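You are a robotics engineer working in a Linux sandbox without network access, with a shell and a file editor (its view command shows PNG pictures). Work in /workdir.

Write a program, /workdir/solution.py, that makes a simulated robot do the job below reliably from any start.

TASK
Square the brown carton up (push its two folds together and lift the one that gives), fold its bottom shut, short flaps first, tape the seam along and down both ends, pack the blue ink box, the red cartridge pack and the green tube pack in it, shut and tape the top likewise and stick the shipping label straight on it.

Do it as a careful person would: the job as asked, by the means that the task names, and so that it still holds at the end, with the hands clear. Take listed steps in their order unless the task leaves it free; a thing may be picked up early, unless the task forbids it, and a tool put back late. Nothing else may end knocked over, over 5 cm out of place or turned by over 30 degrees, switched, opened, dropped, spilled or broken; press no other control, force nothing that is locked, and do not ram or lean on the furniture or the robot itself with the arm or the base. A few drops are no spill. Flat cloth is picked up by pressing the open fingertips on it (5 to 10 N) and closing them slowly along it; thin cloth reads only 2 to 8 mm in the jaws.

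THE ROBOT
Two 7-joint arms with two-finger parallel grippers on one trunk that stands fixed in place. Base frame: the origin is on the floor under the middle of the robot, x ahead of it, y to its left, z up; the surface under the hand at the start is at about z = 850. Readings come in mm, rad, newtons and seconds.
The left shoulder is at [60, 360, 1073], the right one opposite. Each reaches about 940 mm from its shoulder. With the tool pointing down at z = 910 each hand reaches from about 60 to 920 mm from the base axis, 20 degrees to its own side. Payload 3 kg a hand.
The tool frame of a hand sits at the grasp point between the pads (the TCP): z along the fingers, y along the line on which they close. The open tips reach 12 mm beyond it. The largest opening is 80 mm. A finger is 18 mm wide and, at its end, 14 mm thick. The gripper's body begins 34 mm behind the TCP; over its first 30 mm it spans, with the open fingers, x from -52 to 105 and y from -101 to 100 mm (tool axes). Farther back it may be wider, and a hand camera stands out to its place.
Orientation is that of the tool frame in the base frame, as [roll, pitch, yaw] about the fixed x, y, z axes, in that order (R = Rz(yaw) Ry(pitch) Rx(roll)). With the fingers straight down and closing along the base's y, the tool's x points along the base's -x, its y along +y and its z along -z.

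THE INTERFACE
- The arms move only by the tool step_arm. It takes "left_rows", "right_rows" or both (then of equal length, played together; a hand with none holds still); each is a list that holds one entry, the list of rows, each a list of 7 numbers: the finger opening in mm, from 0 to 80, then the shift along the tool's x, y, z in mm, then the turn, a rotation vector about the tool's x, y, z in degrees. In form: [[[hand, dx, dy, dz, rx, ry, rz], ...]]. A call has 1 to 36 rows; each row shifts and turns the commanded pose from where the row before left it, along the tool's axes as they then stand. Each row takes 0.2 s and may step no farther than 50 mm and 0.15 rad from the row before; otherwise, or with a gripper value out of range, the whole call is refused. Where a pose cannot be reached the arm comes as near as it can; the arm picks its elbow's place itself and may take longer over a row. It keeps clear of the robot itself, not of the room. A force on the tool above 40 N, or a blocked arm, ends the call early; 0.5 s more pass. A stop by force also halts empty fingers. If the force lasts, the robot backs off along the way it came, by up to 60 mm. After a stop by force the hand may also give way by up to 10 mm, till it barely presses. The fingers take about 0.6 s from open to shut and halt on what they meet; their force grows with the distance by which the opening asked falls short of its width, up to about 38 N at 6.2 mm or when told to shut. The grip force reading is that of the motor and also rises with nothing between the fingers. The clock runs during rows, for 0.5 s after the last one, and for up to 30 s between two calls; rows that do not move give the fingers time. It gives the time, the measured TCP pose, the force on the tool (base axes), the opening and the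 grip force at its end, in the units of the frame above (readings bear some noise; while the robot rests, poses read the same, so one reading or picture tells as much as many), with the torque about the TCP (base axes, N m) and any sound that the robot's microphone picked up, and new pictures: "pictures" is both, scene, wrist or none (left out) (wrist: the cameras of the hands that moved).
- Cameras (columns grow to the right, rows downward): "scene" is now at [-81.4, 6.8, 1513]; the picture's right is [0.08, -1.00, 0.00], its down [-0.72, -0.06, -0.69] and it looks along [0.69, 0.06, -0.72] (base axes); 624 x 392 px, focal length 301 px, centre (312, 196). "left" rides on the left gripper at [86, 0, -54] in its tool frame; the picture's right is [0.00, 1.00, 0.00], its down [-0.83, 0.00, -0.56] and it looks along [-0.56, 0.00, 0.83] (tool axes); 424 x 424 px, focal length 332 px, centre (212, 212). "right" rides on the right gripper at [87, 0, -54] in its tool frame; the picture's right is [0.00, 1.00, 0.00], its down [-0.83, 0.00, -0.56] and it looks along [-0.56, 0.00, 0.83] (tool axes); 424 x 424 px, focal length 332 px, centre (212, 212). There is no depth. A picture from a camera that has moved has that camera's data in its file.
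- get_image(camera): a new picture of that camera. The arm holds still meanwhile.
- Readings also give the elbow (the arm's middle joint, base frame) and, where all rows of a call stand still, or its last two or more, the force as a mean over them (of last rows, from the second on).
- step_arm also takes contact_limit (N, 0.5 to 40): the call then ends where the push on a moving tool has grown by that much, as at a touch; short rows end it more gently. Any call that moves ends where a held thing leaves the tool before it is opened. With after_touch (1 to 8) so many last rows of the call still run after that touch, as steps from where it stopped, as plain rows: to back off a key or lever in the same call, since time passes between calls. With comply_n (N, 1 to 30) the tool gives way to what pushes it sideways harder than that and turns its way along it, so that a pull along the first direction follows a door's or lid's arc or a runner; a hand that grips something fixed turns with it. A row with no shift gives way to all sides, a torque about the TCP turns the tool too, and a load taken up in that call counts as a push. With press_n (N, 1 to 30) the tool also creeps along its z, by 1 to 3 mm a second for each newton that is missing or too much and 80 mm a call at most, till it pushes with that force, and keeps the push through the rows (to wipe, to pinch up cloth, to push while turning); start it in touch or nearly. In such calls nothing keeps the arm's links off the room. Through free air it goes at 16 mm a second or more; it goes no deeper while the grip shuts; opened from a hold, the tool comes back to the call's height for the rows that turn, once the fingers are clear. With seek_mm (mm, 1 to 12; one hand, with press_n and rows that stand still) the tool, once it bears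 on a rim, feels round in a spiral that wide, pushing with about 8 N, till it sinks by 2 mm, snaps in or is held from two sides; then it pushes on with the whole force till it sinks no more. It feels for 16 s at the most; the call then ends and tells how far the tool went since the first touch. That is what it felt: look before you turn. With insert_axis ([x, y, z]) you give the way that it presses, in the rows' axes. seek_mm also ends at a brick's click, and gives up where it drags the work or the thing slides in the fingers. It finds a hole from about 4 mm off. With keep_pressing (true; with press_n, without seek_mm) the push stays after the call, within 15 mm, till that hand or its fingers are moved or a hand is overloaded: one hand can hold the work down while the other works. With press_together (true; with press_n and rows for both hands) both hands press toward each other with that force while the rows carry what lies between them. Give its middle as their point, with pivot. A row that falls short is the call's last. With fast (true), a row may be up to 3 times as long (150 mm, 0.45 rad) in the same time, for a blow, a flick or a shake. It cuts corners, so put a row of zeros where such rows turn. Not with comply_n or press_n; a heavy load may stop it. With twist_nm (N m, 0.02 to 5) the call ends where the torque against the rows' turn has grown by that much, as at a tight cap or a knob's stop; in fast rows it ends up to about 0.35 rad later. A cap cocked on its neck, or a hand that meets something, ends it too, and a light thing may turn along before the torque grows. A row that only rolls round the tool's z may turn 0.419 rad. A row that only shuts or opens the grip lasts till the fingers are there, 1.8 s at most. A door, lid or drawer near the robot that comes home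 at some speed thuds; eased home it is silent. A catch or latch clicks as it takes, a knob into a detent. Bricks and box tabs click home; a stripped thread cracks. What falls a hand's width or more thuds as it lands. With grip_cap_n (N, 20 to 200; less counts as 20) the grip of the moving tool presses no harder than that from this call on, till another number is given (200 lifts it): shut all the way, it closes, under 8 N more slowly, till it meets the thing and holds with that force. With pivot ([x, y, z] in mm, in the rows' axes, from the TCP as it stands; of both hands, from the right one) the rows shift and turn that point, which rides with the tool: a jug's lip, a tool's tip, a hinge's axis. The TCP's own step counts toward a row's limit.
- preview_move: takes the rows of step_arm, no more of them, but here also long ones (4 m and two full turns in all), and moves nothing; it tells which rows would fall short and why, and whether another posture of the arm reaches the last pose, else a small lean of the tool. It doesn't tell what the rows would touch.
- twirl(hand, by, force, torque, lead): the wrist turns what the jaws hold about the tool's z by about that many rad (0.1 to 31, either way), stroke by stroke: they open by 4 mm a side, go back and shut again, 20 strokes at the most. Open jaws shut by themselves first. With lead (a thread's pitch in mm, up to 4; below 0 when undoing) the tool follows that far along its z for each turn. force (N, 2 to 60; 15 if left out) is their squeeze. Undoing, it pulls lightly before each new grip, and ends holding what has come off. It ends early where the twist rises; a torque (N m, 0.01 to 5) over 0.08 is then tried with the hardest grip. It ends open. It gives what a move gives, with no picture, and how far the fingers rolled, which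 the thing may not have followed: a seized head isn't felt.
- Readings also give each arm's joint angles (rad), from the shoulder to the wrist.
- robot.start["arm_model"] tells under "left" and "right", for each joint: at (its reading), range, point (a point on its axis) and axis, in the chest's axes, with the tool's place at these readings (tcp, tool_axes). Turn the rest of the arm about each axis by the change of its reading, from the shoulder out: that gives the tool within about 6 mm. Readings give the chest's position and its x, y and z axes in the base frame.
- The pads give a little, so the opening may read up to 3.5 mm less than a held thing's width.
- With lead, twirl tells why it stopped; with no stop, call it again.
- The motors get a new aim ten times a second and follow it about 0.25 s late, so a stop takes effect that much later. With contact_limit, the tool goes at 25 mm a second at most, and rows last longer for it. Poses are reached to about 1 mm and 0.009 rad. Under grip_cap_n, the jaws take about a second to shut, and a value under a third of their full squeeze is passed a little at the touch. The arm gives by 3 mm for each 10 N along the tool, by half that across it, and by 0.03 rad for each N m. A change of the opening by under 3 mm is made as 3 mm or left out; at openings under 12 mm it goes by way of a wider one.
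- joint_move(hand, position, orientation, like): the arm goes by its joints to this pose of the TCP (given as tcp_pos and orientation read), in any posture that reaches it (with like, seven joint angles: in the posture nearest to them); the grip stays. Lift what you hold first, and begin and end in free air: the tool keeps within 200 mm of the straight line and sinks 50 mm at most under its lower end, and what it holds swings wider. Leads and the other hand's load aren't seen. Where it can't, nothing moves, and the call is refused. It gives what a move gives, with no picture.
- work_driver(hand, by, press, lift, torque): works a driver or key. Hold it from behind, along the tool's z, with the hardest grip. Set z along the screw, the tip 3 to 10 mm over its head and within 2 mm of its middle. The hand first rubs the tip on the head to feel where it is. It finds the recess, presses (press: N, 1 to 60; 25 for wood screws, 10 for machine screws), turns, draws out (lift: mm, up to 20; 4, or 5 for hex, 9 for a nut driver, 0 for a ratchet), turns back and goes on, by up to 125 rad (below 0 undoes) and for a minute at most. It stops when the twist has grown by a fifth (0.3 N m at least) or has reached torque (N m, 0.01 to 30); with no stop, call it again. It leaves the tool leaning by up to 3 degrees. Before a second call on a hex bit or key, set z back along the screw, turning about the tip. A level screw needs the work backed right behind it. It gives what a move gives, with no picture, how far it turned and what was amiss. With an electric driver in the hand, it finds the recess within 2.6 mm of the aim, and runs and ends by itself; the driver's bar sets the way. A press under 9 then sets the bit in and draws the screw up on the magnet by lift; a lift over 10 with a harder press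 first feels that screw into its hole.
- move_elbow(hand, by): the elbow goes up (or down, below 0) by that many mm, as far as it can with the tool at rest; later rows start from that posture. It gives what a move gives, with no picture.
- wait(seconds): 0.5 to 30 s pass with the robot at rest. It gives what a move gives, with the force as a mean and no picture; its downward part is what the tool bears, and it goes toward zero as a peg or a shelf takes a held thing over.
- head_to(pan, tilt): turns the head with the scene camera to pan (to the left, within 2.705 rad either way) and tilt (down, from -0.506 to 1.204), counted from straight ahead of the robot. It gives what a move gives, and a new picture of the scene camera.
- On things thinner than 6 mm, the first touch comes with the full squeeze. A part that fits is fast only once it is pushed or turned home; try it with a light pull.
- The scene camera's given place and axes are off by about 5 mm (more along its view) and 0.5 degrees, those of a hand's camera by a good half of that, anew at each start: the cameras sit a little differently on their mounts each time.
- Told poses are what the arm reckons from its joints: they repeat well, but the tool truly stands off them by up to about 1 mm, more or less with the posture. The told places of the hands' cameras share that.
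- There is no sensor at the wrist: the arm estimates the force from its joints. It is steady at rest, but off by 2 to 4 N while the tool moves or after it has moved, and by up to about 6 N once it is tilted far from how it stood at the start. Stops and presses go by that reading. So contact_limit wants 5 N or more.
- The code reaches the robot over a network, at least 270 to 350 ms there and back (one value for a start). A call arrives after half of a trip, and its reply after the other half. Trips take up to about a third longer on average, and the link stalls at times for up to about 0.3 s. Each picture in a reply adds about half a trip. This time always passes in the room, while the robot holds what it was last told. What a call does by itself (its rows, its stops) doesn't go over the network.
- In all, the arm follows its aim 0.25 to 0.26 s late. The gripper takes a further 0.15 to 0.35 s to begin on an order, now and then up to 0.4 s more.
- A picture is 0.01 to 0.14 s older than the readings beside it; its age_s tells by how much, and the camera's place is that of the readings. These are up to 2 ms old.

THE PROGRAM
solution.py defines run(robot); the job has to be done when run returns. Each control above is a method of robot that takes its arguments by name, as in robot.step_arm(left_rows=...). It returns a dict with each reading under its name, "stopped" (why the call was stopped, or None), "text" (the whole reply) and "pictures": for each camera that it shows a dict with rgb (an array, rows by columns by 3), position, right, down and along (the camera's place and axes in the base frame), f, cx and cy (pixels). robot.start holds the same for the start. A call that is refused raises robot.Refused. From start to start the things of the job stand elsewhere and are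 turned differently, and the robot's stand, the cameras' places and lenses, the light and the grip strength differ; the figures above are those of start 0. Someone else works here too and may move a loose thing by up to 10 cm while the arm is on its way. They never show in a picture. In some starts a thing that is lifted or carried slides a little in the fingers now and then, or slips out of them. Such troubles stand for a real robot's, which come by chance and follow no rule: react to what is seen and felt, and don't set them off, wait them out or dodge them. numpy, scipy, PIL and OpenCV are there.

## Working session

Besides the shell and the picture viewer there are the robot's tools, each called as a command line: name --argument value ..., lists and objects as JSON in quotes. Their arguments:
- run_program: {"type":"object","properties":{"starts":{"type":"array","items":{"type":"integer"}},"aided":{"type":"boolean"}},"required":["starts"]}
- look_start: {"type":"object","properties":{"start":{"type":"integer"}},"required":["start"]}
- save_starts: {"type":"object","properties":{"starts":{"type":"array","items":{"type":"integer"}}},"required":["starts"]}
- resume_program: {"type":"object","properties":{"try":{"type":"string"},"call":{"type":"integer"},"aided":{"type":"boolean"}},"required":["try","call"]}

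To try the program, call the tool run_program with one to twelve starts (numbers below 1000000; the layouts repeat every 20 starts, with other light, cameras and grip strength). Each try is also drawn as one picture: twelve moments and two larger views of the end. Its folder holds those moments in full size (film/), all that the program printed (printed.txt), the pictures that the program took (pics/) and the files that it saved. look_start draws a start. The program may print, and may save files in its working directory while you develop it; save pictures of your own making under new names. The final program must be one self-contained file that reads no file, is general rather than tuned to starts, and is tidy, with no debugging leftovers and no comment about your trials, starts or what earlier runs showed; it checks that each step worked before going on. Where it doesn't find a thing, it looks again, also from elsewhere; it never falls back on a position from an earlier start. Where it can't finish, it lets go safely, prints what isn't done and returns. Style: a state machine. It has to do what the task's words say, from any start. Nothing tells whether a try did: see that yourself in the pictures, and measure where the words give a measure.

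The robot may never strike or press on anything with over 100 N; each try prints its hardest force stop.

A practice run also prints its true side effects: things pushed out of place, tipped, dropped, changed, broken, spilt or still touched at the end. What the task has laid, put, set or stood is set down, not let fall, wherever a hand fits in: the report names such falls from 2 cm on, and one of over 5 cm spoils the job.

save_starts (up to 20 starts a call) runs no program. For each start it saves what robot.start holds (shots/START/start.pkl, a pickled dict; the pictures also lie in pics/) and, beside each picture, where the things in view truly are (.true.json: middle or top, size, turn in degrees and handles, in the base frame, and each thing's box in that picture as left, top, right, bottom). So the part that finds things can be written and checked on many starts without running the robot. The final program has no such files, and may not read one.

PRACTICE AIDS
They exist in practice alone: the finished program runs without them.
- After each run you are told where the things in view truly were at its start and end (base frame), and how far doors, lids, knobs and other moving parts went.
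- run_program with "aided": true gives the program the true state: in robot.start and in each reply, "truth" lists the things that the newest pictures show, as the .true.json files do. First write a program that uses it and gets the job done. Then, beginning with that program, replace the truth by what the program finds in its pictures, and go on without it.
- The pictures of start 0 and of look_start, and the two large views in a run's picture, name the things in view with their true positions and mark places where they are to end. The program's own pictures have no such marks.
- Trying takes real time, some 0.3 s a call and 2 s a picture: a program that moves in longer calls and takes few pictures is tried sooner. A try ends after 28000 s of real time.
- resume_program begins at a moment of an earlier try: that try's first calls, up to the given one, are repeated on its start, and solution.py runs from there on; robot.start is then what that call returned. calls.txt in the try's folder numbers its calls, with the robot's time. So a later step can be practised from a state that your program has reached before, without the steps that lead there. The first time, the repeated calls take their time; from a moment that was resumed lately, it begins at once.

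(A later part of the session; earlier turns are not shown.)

View /workdir/runs/091_start78/film.png

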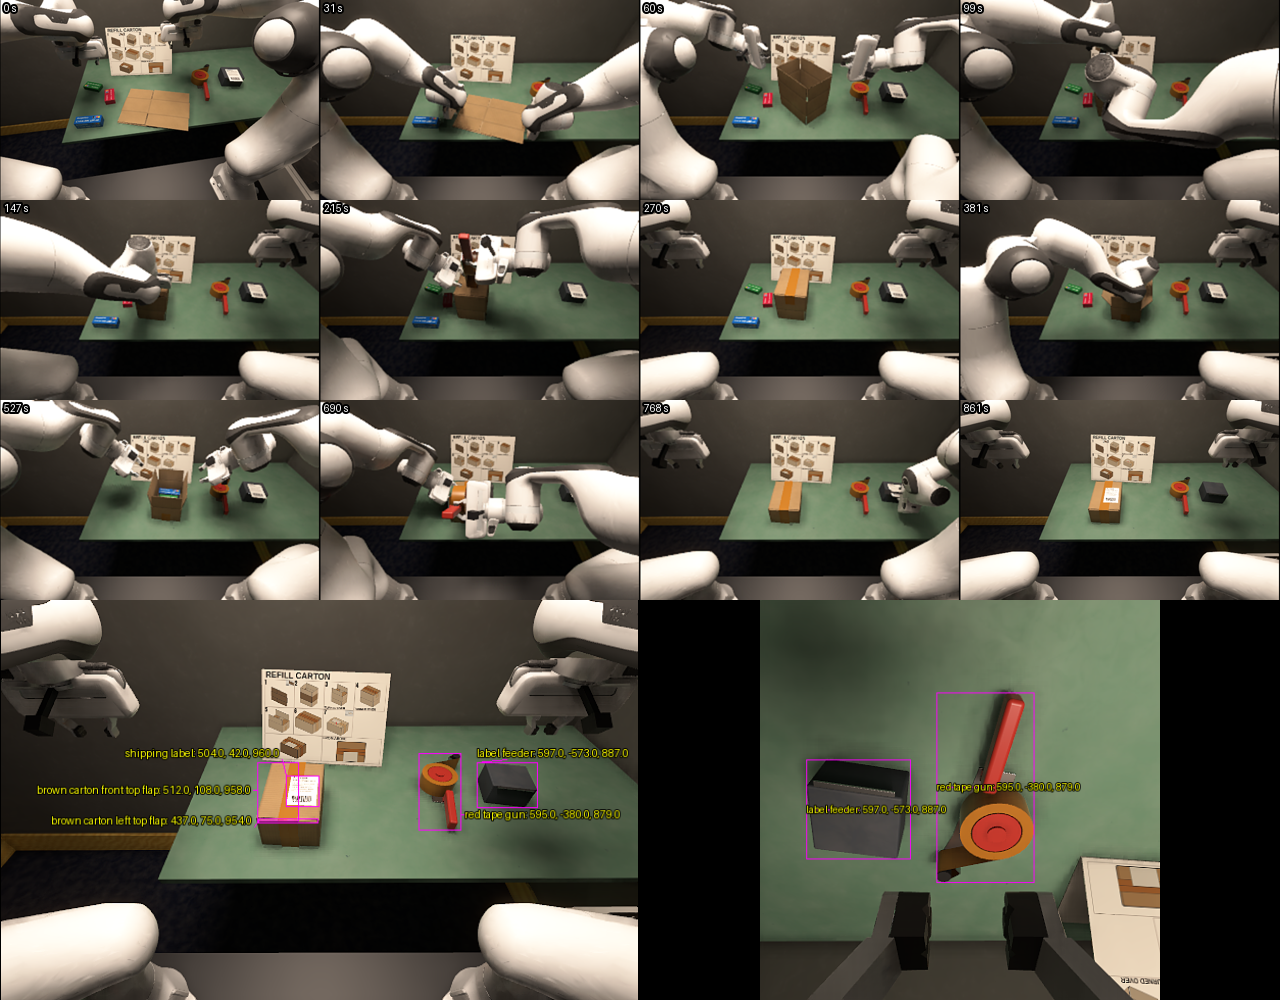

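```bash
cd /workdir; cat runs/091_start78/printed.txt; ls runs/091_start78/pics | tr '\n' ' '; cat dev/mont.py
```

```text
The job is done.
000_left.json 000_left.png 000_right.json 000_right.png 000_scene.json 000_scene.png 006_scene.json 006_scene.png 007_scene.json 007_scene.png 010_left.json 010_left.png 011_right.json 011_right.png 013_left.json 013_left.png 014_right.json 014_right.png 022_right.json 022_right.png 031_left.json 031_left.png 033_right.json 033_right.png 046_left.json 046_left.png 047_right.json 047_right.png 068_right.json 068_right.png 073_right.json 073_right.png 080_right.json 080_right.png 083_right.json 083_right.png 127_right.json 127_right.png 134_left.json 134_left.png 135_right.json 135_right.png 137_left.json 137_left.png 138_right.json 138_right.png 151_left.json 151_left.png 152_right.json 152_right.png 155_left.json 155_left.png 156_right.json 156_right.png 161_left.json 161_left.png 162_right.json 162_right.png 169_left.json 169_left.png 171_left.json 171_left.png 179_right.json 179_right.png 199_left.json 199_left.png 201_left.json 201_left.png 203_left.json 203_left.png 211_right.json 211_right.png 222_left.json 222_left.png 224_left.json 224_left.png 226_left.json 226_left.png 234_right.json 234_right.png 245_left.json 245_left.png 249_left.json 249_left.png 250_right.json 250_right.png 256_left.json 256_left.png 257_right.json 257_right.png 269_left.json 269_left.png 270_right.json 270_right.png 286_right.json 286_right.png 290_right.json 290_right.png 297_right.json 297_right.png 299_right.json 299_right.png 340_right.json 340_right.png 346_left.json 346_left.png 347_right.json 347_right.png 349_left.json 349_left.png 350_right.json 350_right.png 354_right.json 354_right.png 363_right.json 363_right.png 393_right.json 393_right.png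 #!/usr/bin/env python3
import sys
from PIL import Image, ImageDraw
a=sys.argv[1:]; cols=int(a[0]); sc=float(a[1]); fs=a[2:]
ims=[]
for f in fs:
    crop=None
    if ':' in f: f,c=f.split(':'); crop=tuple(map(int,c.split(',')))
    i=Image.open(f).convert('RGB')
    if crop: i=i.crop(crop)
    i=i.resize((int(i.width*sc),int(i.height*sc)),Image.LANCZOS); ImageDraw.Draw(i).text((3,3),f.split('/')[-1],fill=(255,255,0)); ims.append(i)
w=max(i.width for i in ims); h=max(i.height for i in ims)
o=Image.new('RGB',(w*cols,h*((len(ims)+cols-1)//cols)))
for k,i in enumerate(ims): o.paste(i,(w*(k%cols),h*(k//cols)))
o.save('/tmp/m.png'); print(o.size)
```

View /workdir/runs/091_start81/film.png

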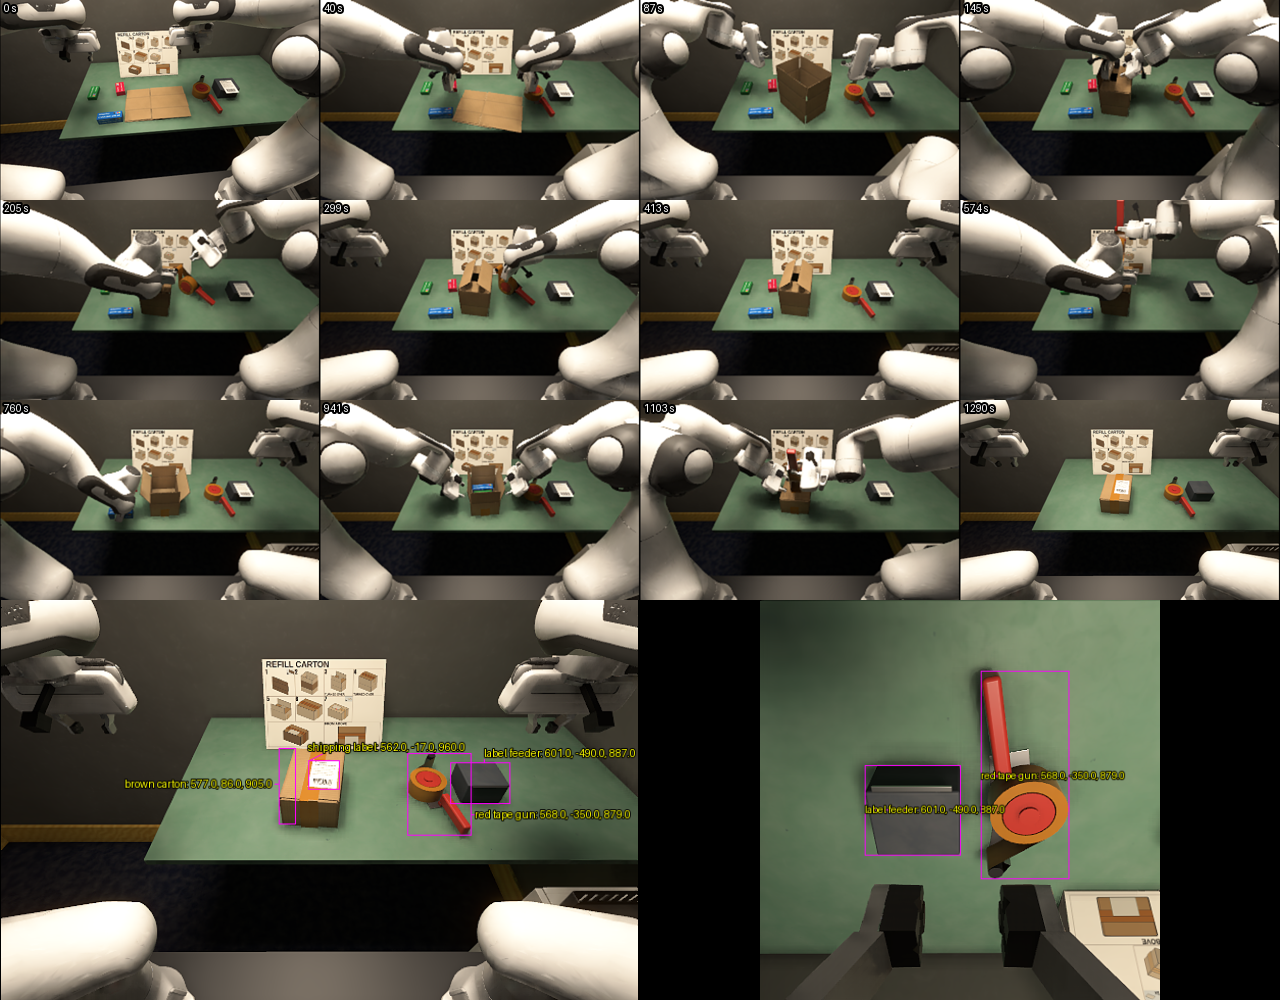

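View /workdir/runs/091_start86/film.png

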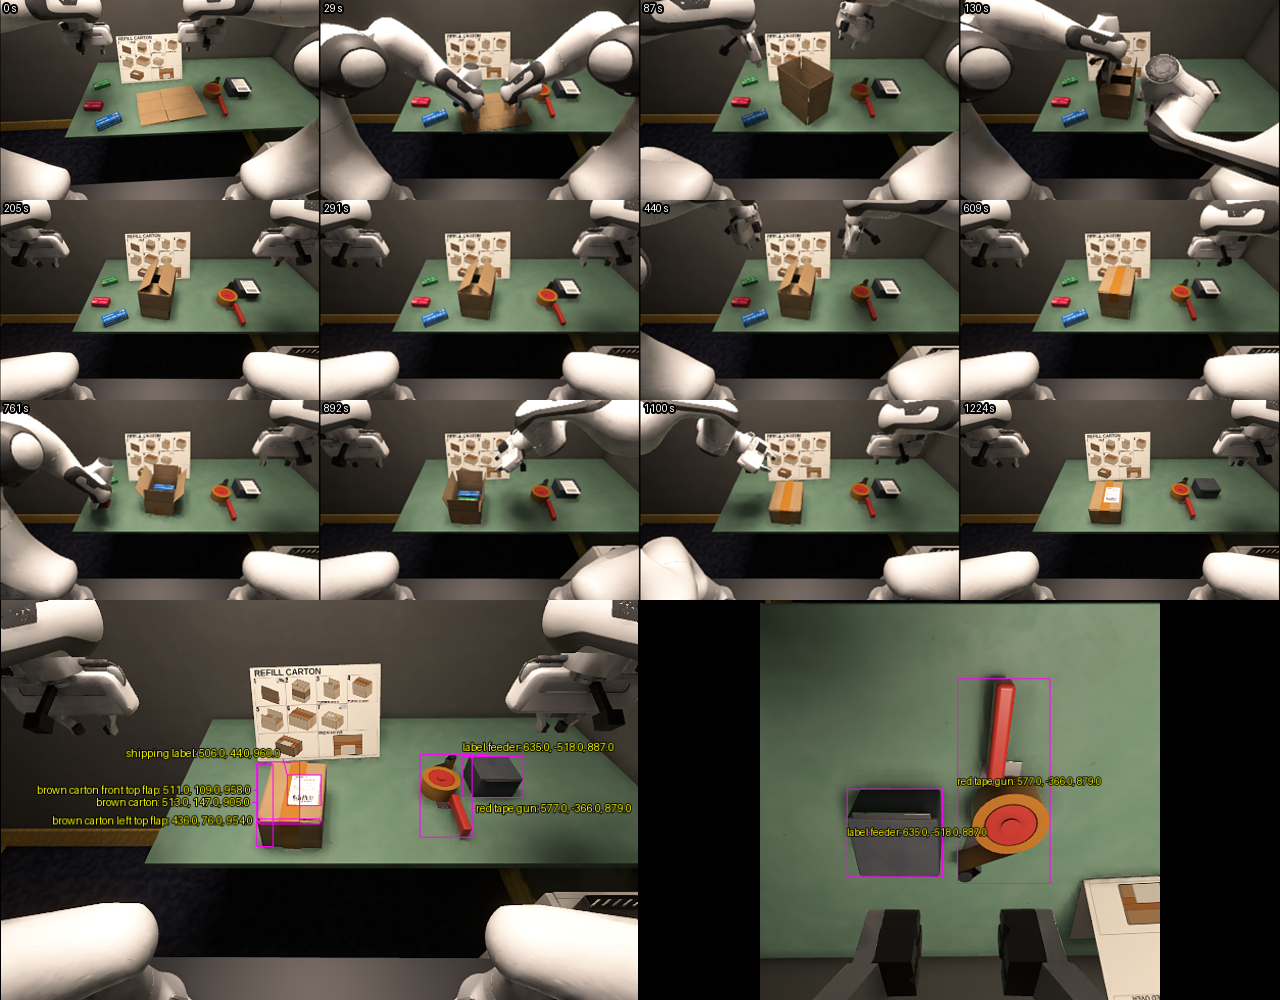

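```bash
cd /workdir; for s in 78 79 80 81 82 83 84 85 86 87; do echo "== $s"; cat runs/091_start$s/printed.txt; ls runs/091_start$s/film | tr '\n' ' '; echo; ls runs/091_start$s/pics | grep png | sed 's/.png//' | tr '\n' ' '; echo; done
```

```text
== 78
The job is done.
00_0s.png 01_31s.png 02_60s.png 03_99s.png 04_147s.png 05_215s.png 06_270s.png 07_381s.png 08_527s.png 09_690s.png 10_768s.png 11_861s.png 
000_left 000_right 000_scene 006_scene 007_scene 010_left 011_right 013_left 014_right 022_right 031_left 033_right 046_left 047_right 068_right 073_right 080_right 083_right 127_right 134_left 135_right 137_left 138_right 151_left 152_right 155_left 156_right 161_left 162_right 169_left 171_left 179_right 199_left 201_left 203_left 211_right 222_left 224_left 226_left 234_right 245_left 249_left 250_right 256_left 257_right 269_left 270_right 286_right 290_right 297_right 299_right 340_right 346_left 347_right 349_left 350_right 354_right 363_right 393_right 
== 79
The job is done.
00_0s.png 01_35s.png 02_63s.png 03_105s.png 04_137s.png 05_202s.png 06_267s.png 07_381s.png 08_474s.png 09_653s.png 10_768s.png 11_859s.png 
000_left 000_right 000_scene 003_scene 004_scene 007_left 008_right 010_left 011_right 019_right 028_left 030_right 043_left 044_right 065_right 070_right 077_right 080_right 121_right 128_left 129_right 131_left 132_right 145_left 146_right 148_left 150_right 155_left 156_right 163_left 165_left 173_right 193_left 195_left 197_left 205_right 216_left 218_left 220_left 228_right 239_left 243_left 244_right 250_left 251_right 263_left 264_right 280_right 285_right 291_right 293_right 334_right 340_left 341_right 343_left 344_right 348_right 357_right 374_right 
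== 80
The job is done.
00_0s.png 01_41s.png 02_71s.png 03_117s.png 04_174s.png 05_252s.png 06_321s.png 07_455s.png 08_625s.png 09_775s.png 10_909s.png 11_1019s.png 
000_left 000_right 000_scene 006_scene 007_scene 010_left 011_right 020_left 021_right 028_scene 029_scene 032_left 033_right 042_left 043_right 045_left 047_right 049_left 050_right 057_right 066_left 067_right 078_left 079_right 099_right 103_right 111_right 118_right 120_right 164_right 171_right 178_left 179_right 181_left 182_right 195_left 196_right 198_left 199_right 205_left 206_right 212_left 214_left 222_right 241_left 244_left 246_left 253_right 264_left 266_left 268_left 276_right 287_left 291_left 292_right 297_left 298_right 310_left 311_right 328_right 332_right 339_right 345_right 348_right 389_right 396_right 402_left 403_right 405_left 406_right 411_right 419_right 448_right 
== 81
Could not yet shut and tape its bottom: stopped in row 10 (right hand): the held thing left the tool; the commanded pose is now the measured one.
Could not yet shut and tape its bottom: the tape gun did not lie ready.
Could not yet shut and tape its bottom: the seam is not taped.
The job is done.
00_0s.png 01_40s.png 02_87s.png 03_145s.png 04_205s.png 05_299s.png 06_413s.png 07_574s.png 08_760s.png 09_941s.png 10_1103s.png 11_1290s.png 
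000_left 000_right 000_scene 003_scene 004_scene 007_left 008_right 016_left 018_right 020_left 021_right 024_left 025_right 032_right 041_left 043_right 056_left 057_right 077_right 082_right 090_right 097_right 105_scene 106_scene 108_left 110_right 113_scene 115_right 117_right 119_right 122_right 124_right 138_scene 139_scene 141_left 142_right 145_scene 147_right 149_right 151_right 154_right 156_right 160_right 167_right 177_right 185_right 189_left 190_right 192_left 193_right 198_left 199_right 209_right 213_right 220_right 227_right 229_right 270_right 277_right 284_left 285_right 287_left 288_right 300_left 301_right 303_left 304_right 309_left 310_right 316_left 318_left 326_right 345_left 347_left 349_left 356_right 367_left 369_left 371_left 378_right 389_left 393_left 394_right 399_left 400_right 412_left 413_right 429_right 433_right 440_right 447_right 449_right 488_right 496_right 502_left 503_right 505_left 506_right 510_right 518_right 535_right 
== 82
The job is done.
00_0s.png 01_32s.png 02_55s.png 03_101s.png 04_152s.png 05_214s.png 06_273s.png 07_378s.png 08_524s.png 09_686s.png 10_762s.png 11_889s.png 
000_left 000_right 000_scene 006_scene 007_scene 010_left 011_right 019_left 021_right 023_left 024_right 027_left 028_right 035_right 044_left 046_right 059_left 060_right 080_right 085_right 093_right 100_right 103_right 146_right 153_left 154_right 156_left 157_right 170_left 171_right 173_left 174_right 180_left 181_right 188_left 190_left 197_right 217_left 219_left 222_left 229_right 240_left 243_left 245_left 252_right 263_left 267_left 268_right 274_left 275_right 287_left 288_right 304_right 308_right 315_right 317_right 357_right 363_left 364_right 366_left 367_right 371_right 380_right 397_right 
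== 83
Could not yet pack the green tube pack: it lies too near to the carton.
The job is done.
00_0s.png 01_41s.png 02_80s.png 03_124s.png 04_179s.png 05_259s.png 06_322s.png 07_448s.png 08_577s.png 09_718s.png 10_845s.png 11_983s.png 
000_left 000_right 000_scene 003_scene 004_scene 007_left 008_right 010_left 011_right 018_right 027_left 029_right 042_left 043_right 064_right 069_right 077_right 085_right 087_right 132_right 140_right 147_left 148_right 150_left 151_right 164_left 165_right 167_left 168_right 174_left 175_right 182_left 184_left 191_right 211_left 214_left 216_left 223_right 235_left 237_left 239_left 242_scene 243_scene 245_left 247_left 251_left 252_right 258_left 259_right 271_left 272_right 277_left 278_right 285_left 287_left 294_right 305_left 309_left 310_right 315_left 316_right 328_left 329_right 346_right 350_right 357_right 363_right 365_right 404_right 411_right 417_left 418_right 420_left 421_right 425_right 434_right 451_right 
== 84
The job is done.
00_0s.png 01_40s.png 02_69s.png 03_122s.png 04_180s.png 05_227s.png 06_327s.png 07_412s.png 08_565s.png 09_779s.png 10_870s.png 11_990s.png 
000_left 000_right 000_scene 004_scene 005_scene 008_left 009_right 017_left 019_right 021_left 022_right 031_left 032_right 034_left 035_right 038_left 039_right 046_right 055_left 056_right 069_left 070_right 089_right 094_right 102_right 109_right 111_right 155_right 163_right 170_left 171_right 173_left 174_right 186_left 187_right 189_left 190_right 196_left 197_right 204_left 206_left 213_right 233_left 235_left 237_left 245_right 256_left 258_left 260_left 268_right 279_left 283_left 284_right 289_left 290_right 302_left 303_right 319_right 324_right 331_right 337_right 340_right 380_right 387_right 394_left 395_right 397_left 398_right 402_right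 410_right 446_right 
== 85
The job is done.
00_0s.png 01_36s.png 02_60s.png 03_105s.png 04_156s.png 05_216s.png 06_278s.png 07_389s.png 08_538s.png 09_701s.png 10_780s.png 11_868s.png 
000_left 000_right 000_scene 006_scene 007_scene 010_left 011_right 020_left 021_right 023_left 025_right 027_left 028_right 035_right 044_left 046_right 059_left 060_right 080_right 085_right 092_right 095_right 138_right 145_left 146_right 148_left 149_right 162_left 163_right 165_left 166_right 172_left 173_right 180_left 182_left 189_right 209_left 212_left 214_left 221_right 232_left 235_left 237_left 244_right 255_left 260_left 261_right 266_left 267_right 279_left 280_right 296_right 301_right 307_right 309_right 349_right 355_left 356_right 358_left 359_right 363_right 372_right 389_right 
== 86
Could not yet shut and tape its bottom: stopped in row 7 (right hand): the held thing left the tool; the commanded pose is now the measured one.
Could not yet shut and tape its bottom: stopped in row 7 (right hand): the held thing left the tool; the commanded pose is now the measured one.
Could not yet shut and tape its bottom: the seam is not taped.
The job is done.
00_0s.png 01_29s.png 02_87s.png 03_130s.png 04_205s.png 05_291s.png 06_440s.png 07_609s.png 08_761s.png 09_892s.png 10_1100s.png 11_1224s.png 
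000_left 000_right 000_scene 004_scene 005_scene 008_left 009_right 018_left 019_right 021_left 022_right 025_left 026_right 033_right 042_left 044_right 057_left 058_right 078_right 083_right 091_right 103_scene 104_scene 106_left 107_right 111_scene 113_right 115_right 117_right 121_right 123_right 127_right 136_scene 137_scene 139_left 140_right 143_scene 145_right 147_right 149_right 152_right 154_right 158_right 165_right 175_right 179_left 180_right 183_left 184_right 188_left 189_right 199_right 204_right 210_right 212_right 251_right 258_left 259_right 261_left 262_right 274_left 275_right 277_left 278_right 283_left 284_right 291_left 293_left 300_right 319_left 321_left 323_left 331_right 341_left 344_left 346_left 353_right 364_left 368_left 369_right 374_left 375_right 387_left 388_right 404_right 408_right 415_right 421_right 423_right 463_right 470_right 477_left 478_right 480_left 481_right 485_right 493_right 510_right 
== 87
The job is done.
00_0s.png 01_30s.png 02_74s.png 03_98s.png 04_149s.png 05_211s.png 06_304s.png 07_429s.png 08_589s.png 09_694s.png 10_815s.png 11_924s.png 
000_left 000_right 000_scene 005_scene 006_scene 009_left 010_right 018_left 019_right 022_left 023_right 026_left 027_right 034_right 043_left 045_right 058_left 059_right 079_right 084_right 092_right 099_right 102_right 146_right 154_right 161_left 162_right 164_left 165_right 178_left 179_right 181_left 182_right 187_left 188_right 195_left 197_left 205_right 225_left 227_left 229_left 237_right 248_left 250_left 252_left 260_right 270_left 275_left 276_right 281_left 282_right 294_left 295_right 312_right 316_right 323_right 329_right 332_right 372_right 379_right 386_left 387_right 389_left 390_right 394_right 402_right 419_right 
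```

```bash
cd /workdir; cat > /tmp/chk.py <<'E'
from PIL import Image, ImageDraw
S={78:('134_left 135_right 137_left 138_right','245_left','346_left 347_right 349_left 350_right','393_right'),
79:('128_left 129_right 131_left 132_right','239_left','340_left 341_right 343_left 344_right','374_right'),
80:('178_left 179_right 181_left 182_right','287_left','402_left 403_right 405_left 406_right','448_right'),
81:('284_left 285_right 287_left 288_right','389_left','502_left 503_right 505_left 506_right','535_right'),
82:('153_left 154_right 156_left 157_right','263_left','363_left 364_right 366_left 367_right','397_right'),
83:('147_left 148_right 150_left 151_right','305_left','417_left 418_right 420_left 421_right','451_right'),
84:('170_left 171_right 173_left 174_right','279_left','394_left 395_right 397_left 398_right','446_right'),
85:('145_left 146_right 148_left 149_right','255_left','355_left 356_right 358_left 359_right','389_right'),
86:('258_left 259_right 261_left 262_right','364_left','477_left 478_right 480_left 481_right','510_right'),
87:('161_left 162_right 164_left 165_right','270_left','386_left 387_right 389_left 390_right','419_right')}
W=300
keys=list(S)
for g in range(5):
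    o=Image.new('RGB',(W*5,W*4))
    for r,s in enumerate(keys[2*g:2*g+2]):
        a,b,c,d=S[s]
        for k,n in enumerate(a.split()+[b]+c.split()+[d]):
            i=Image.open(f'runs/091_start{s}/pics/{n}.png').convert('RGB').resize((W,W),Image.LANCZOS)
            ImageDraw.Draw(i).text((3,3),f'{s} {n}',fill=(255,255,0))
            o.paste(i,(W*(k%5),W*(2*r+k//5)))
    o.save(f'/tmp/chk{g}.png')
E
python3 /tmp/chk.py; ls /tmp/chk*.png
```

```text
/tmp/chk0.png
/tmp/chk1.png
/tmp/chk2.png
/tmp/chk3.png
/tmp/chk4.png
```

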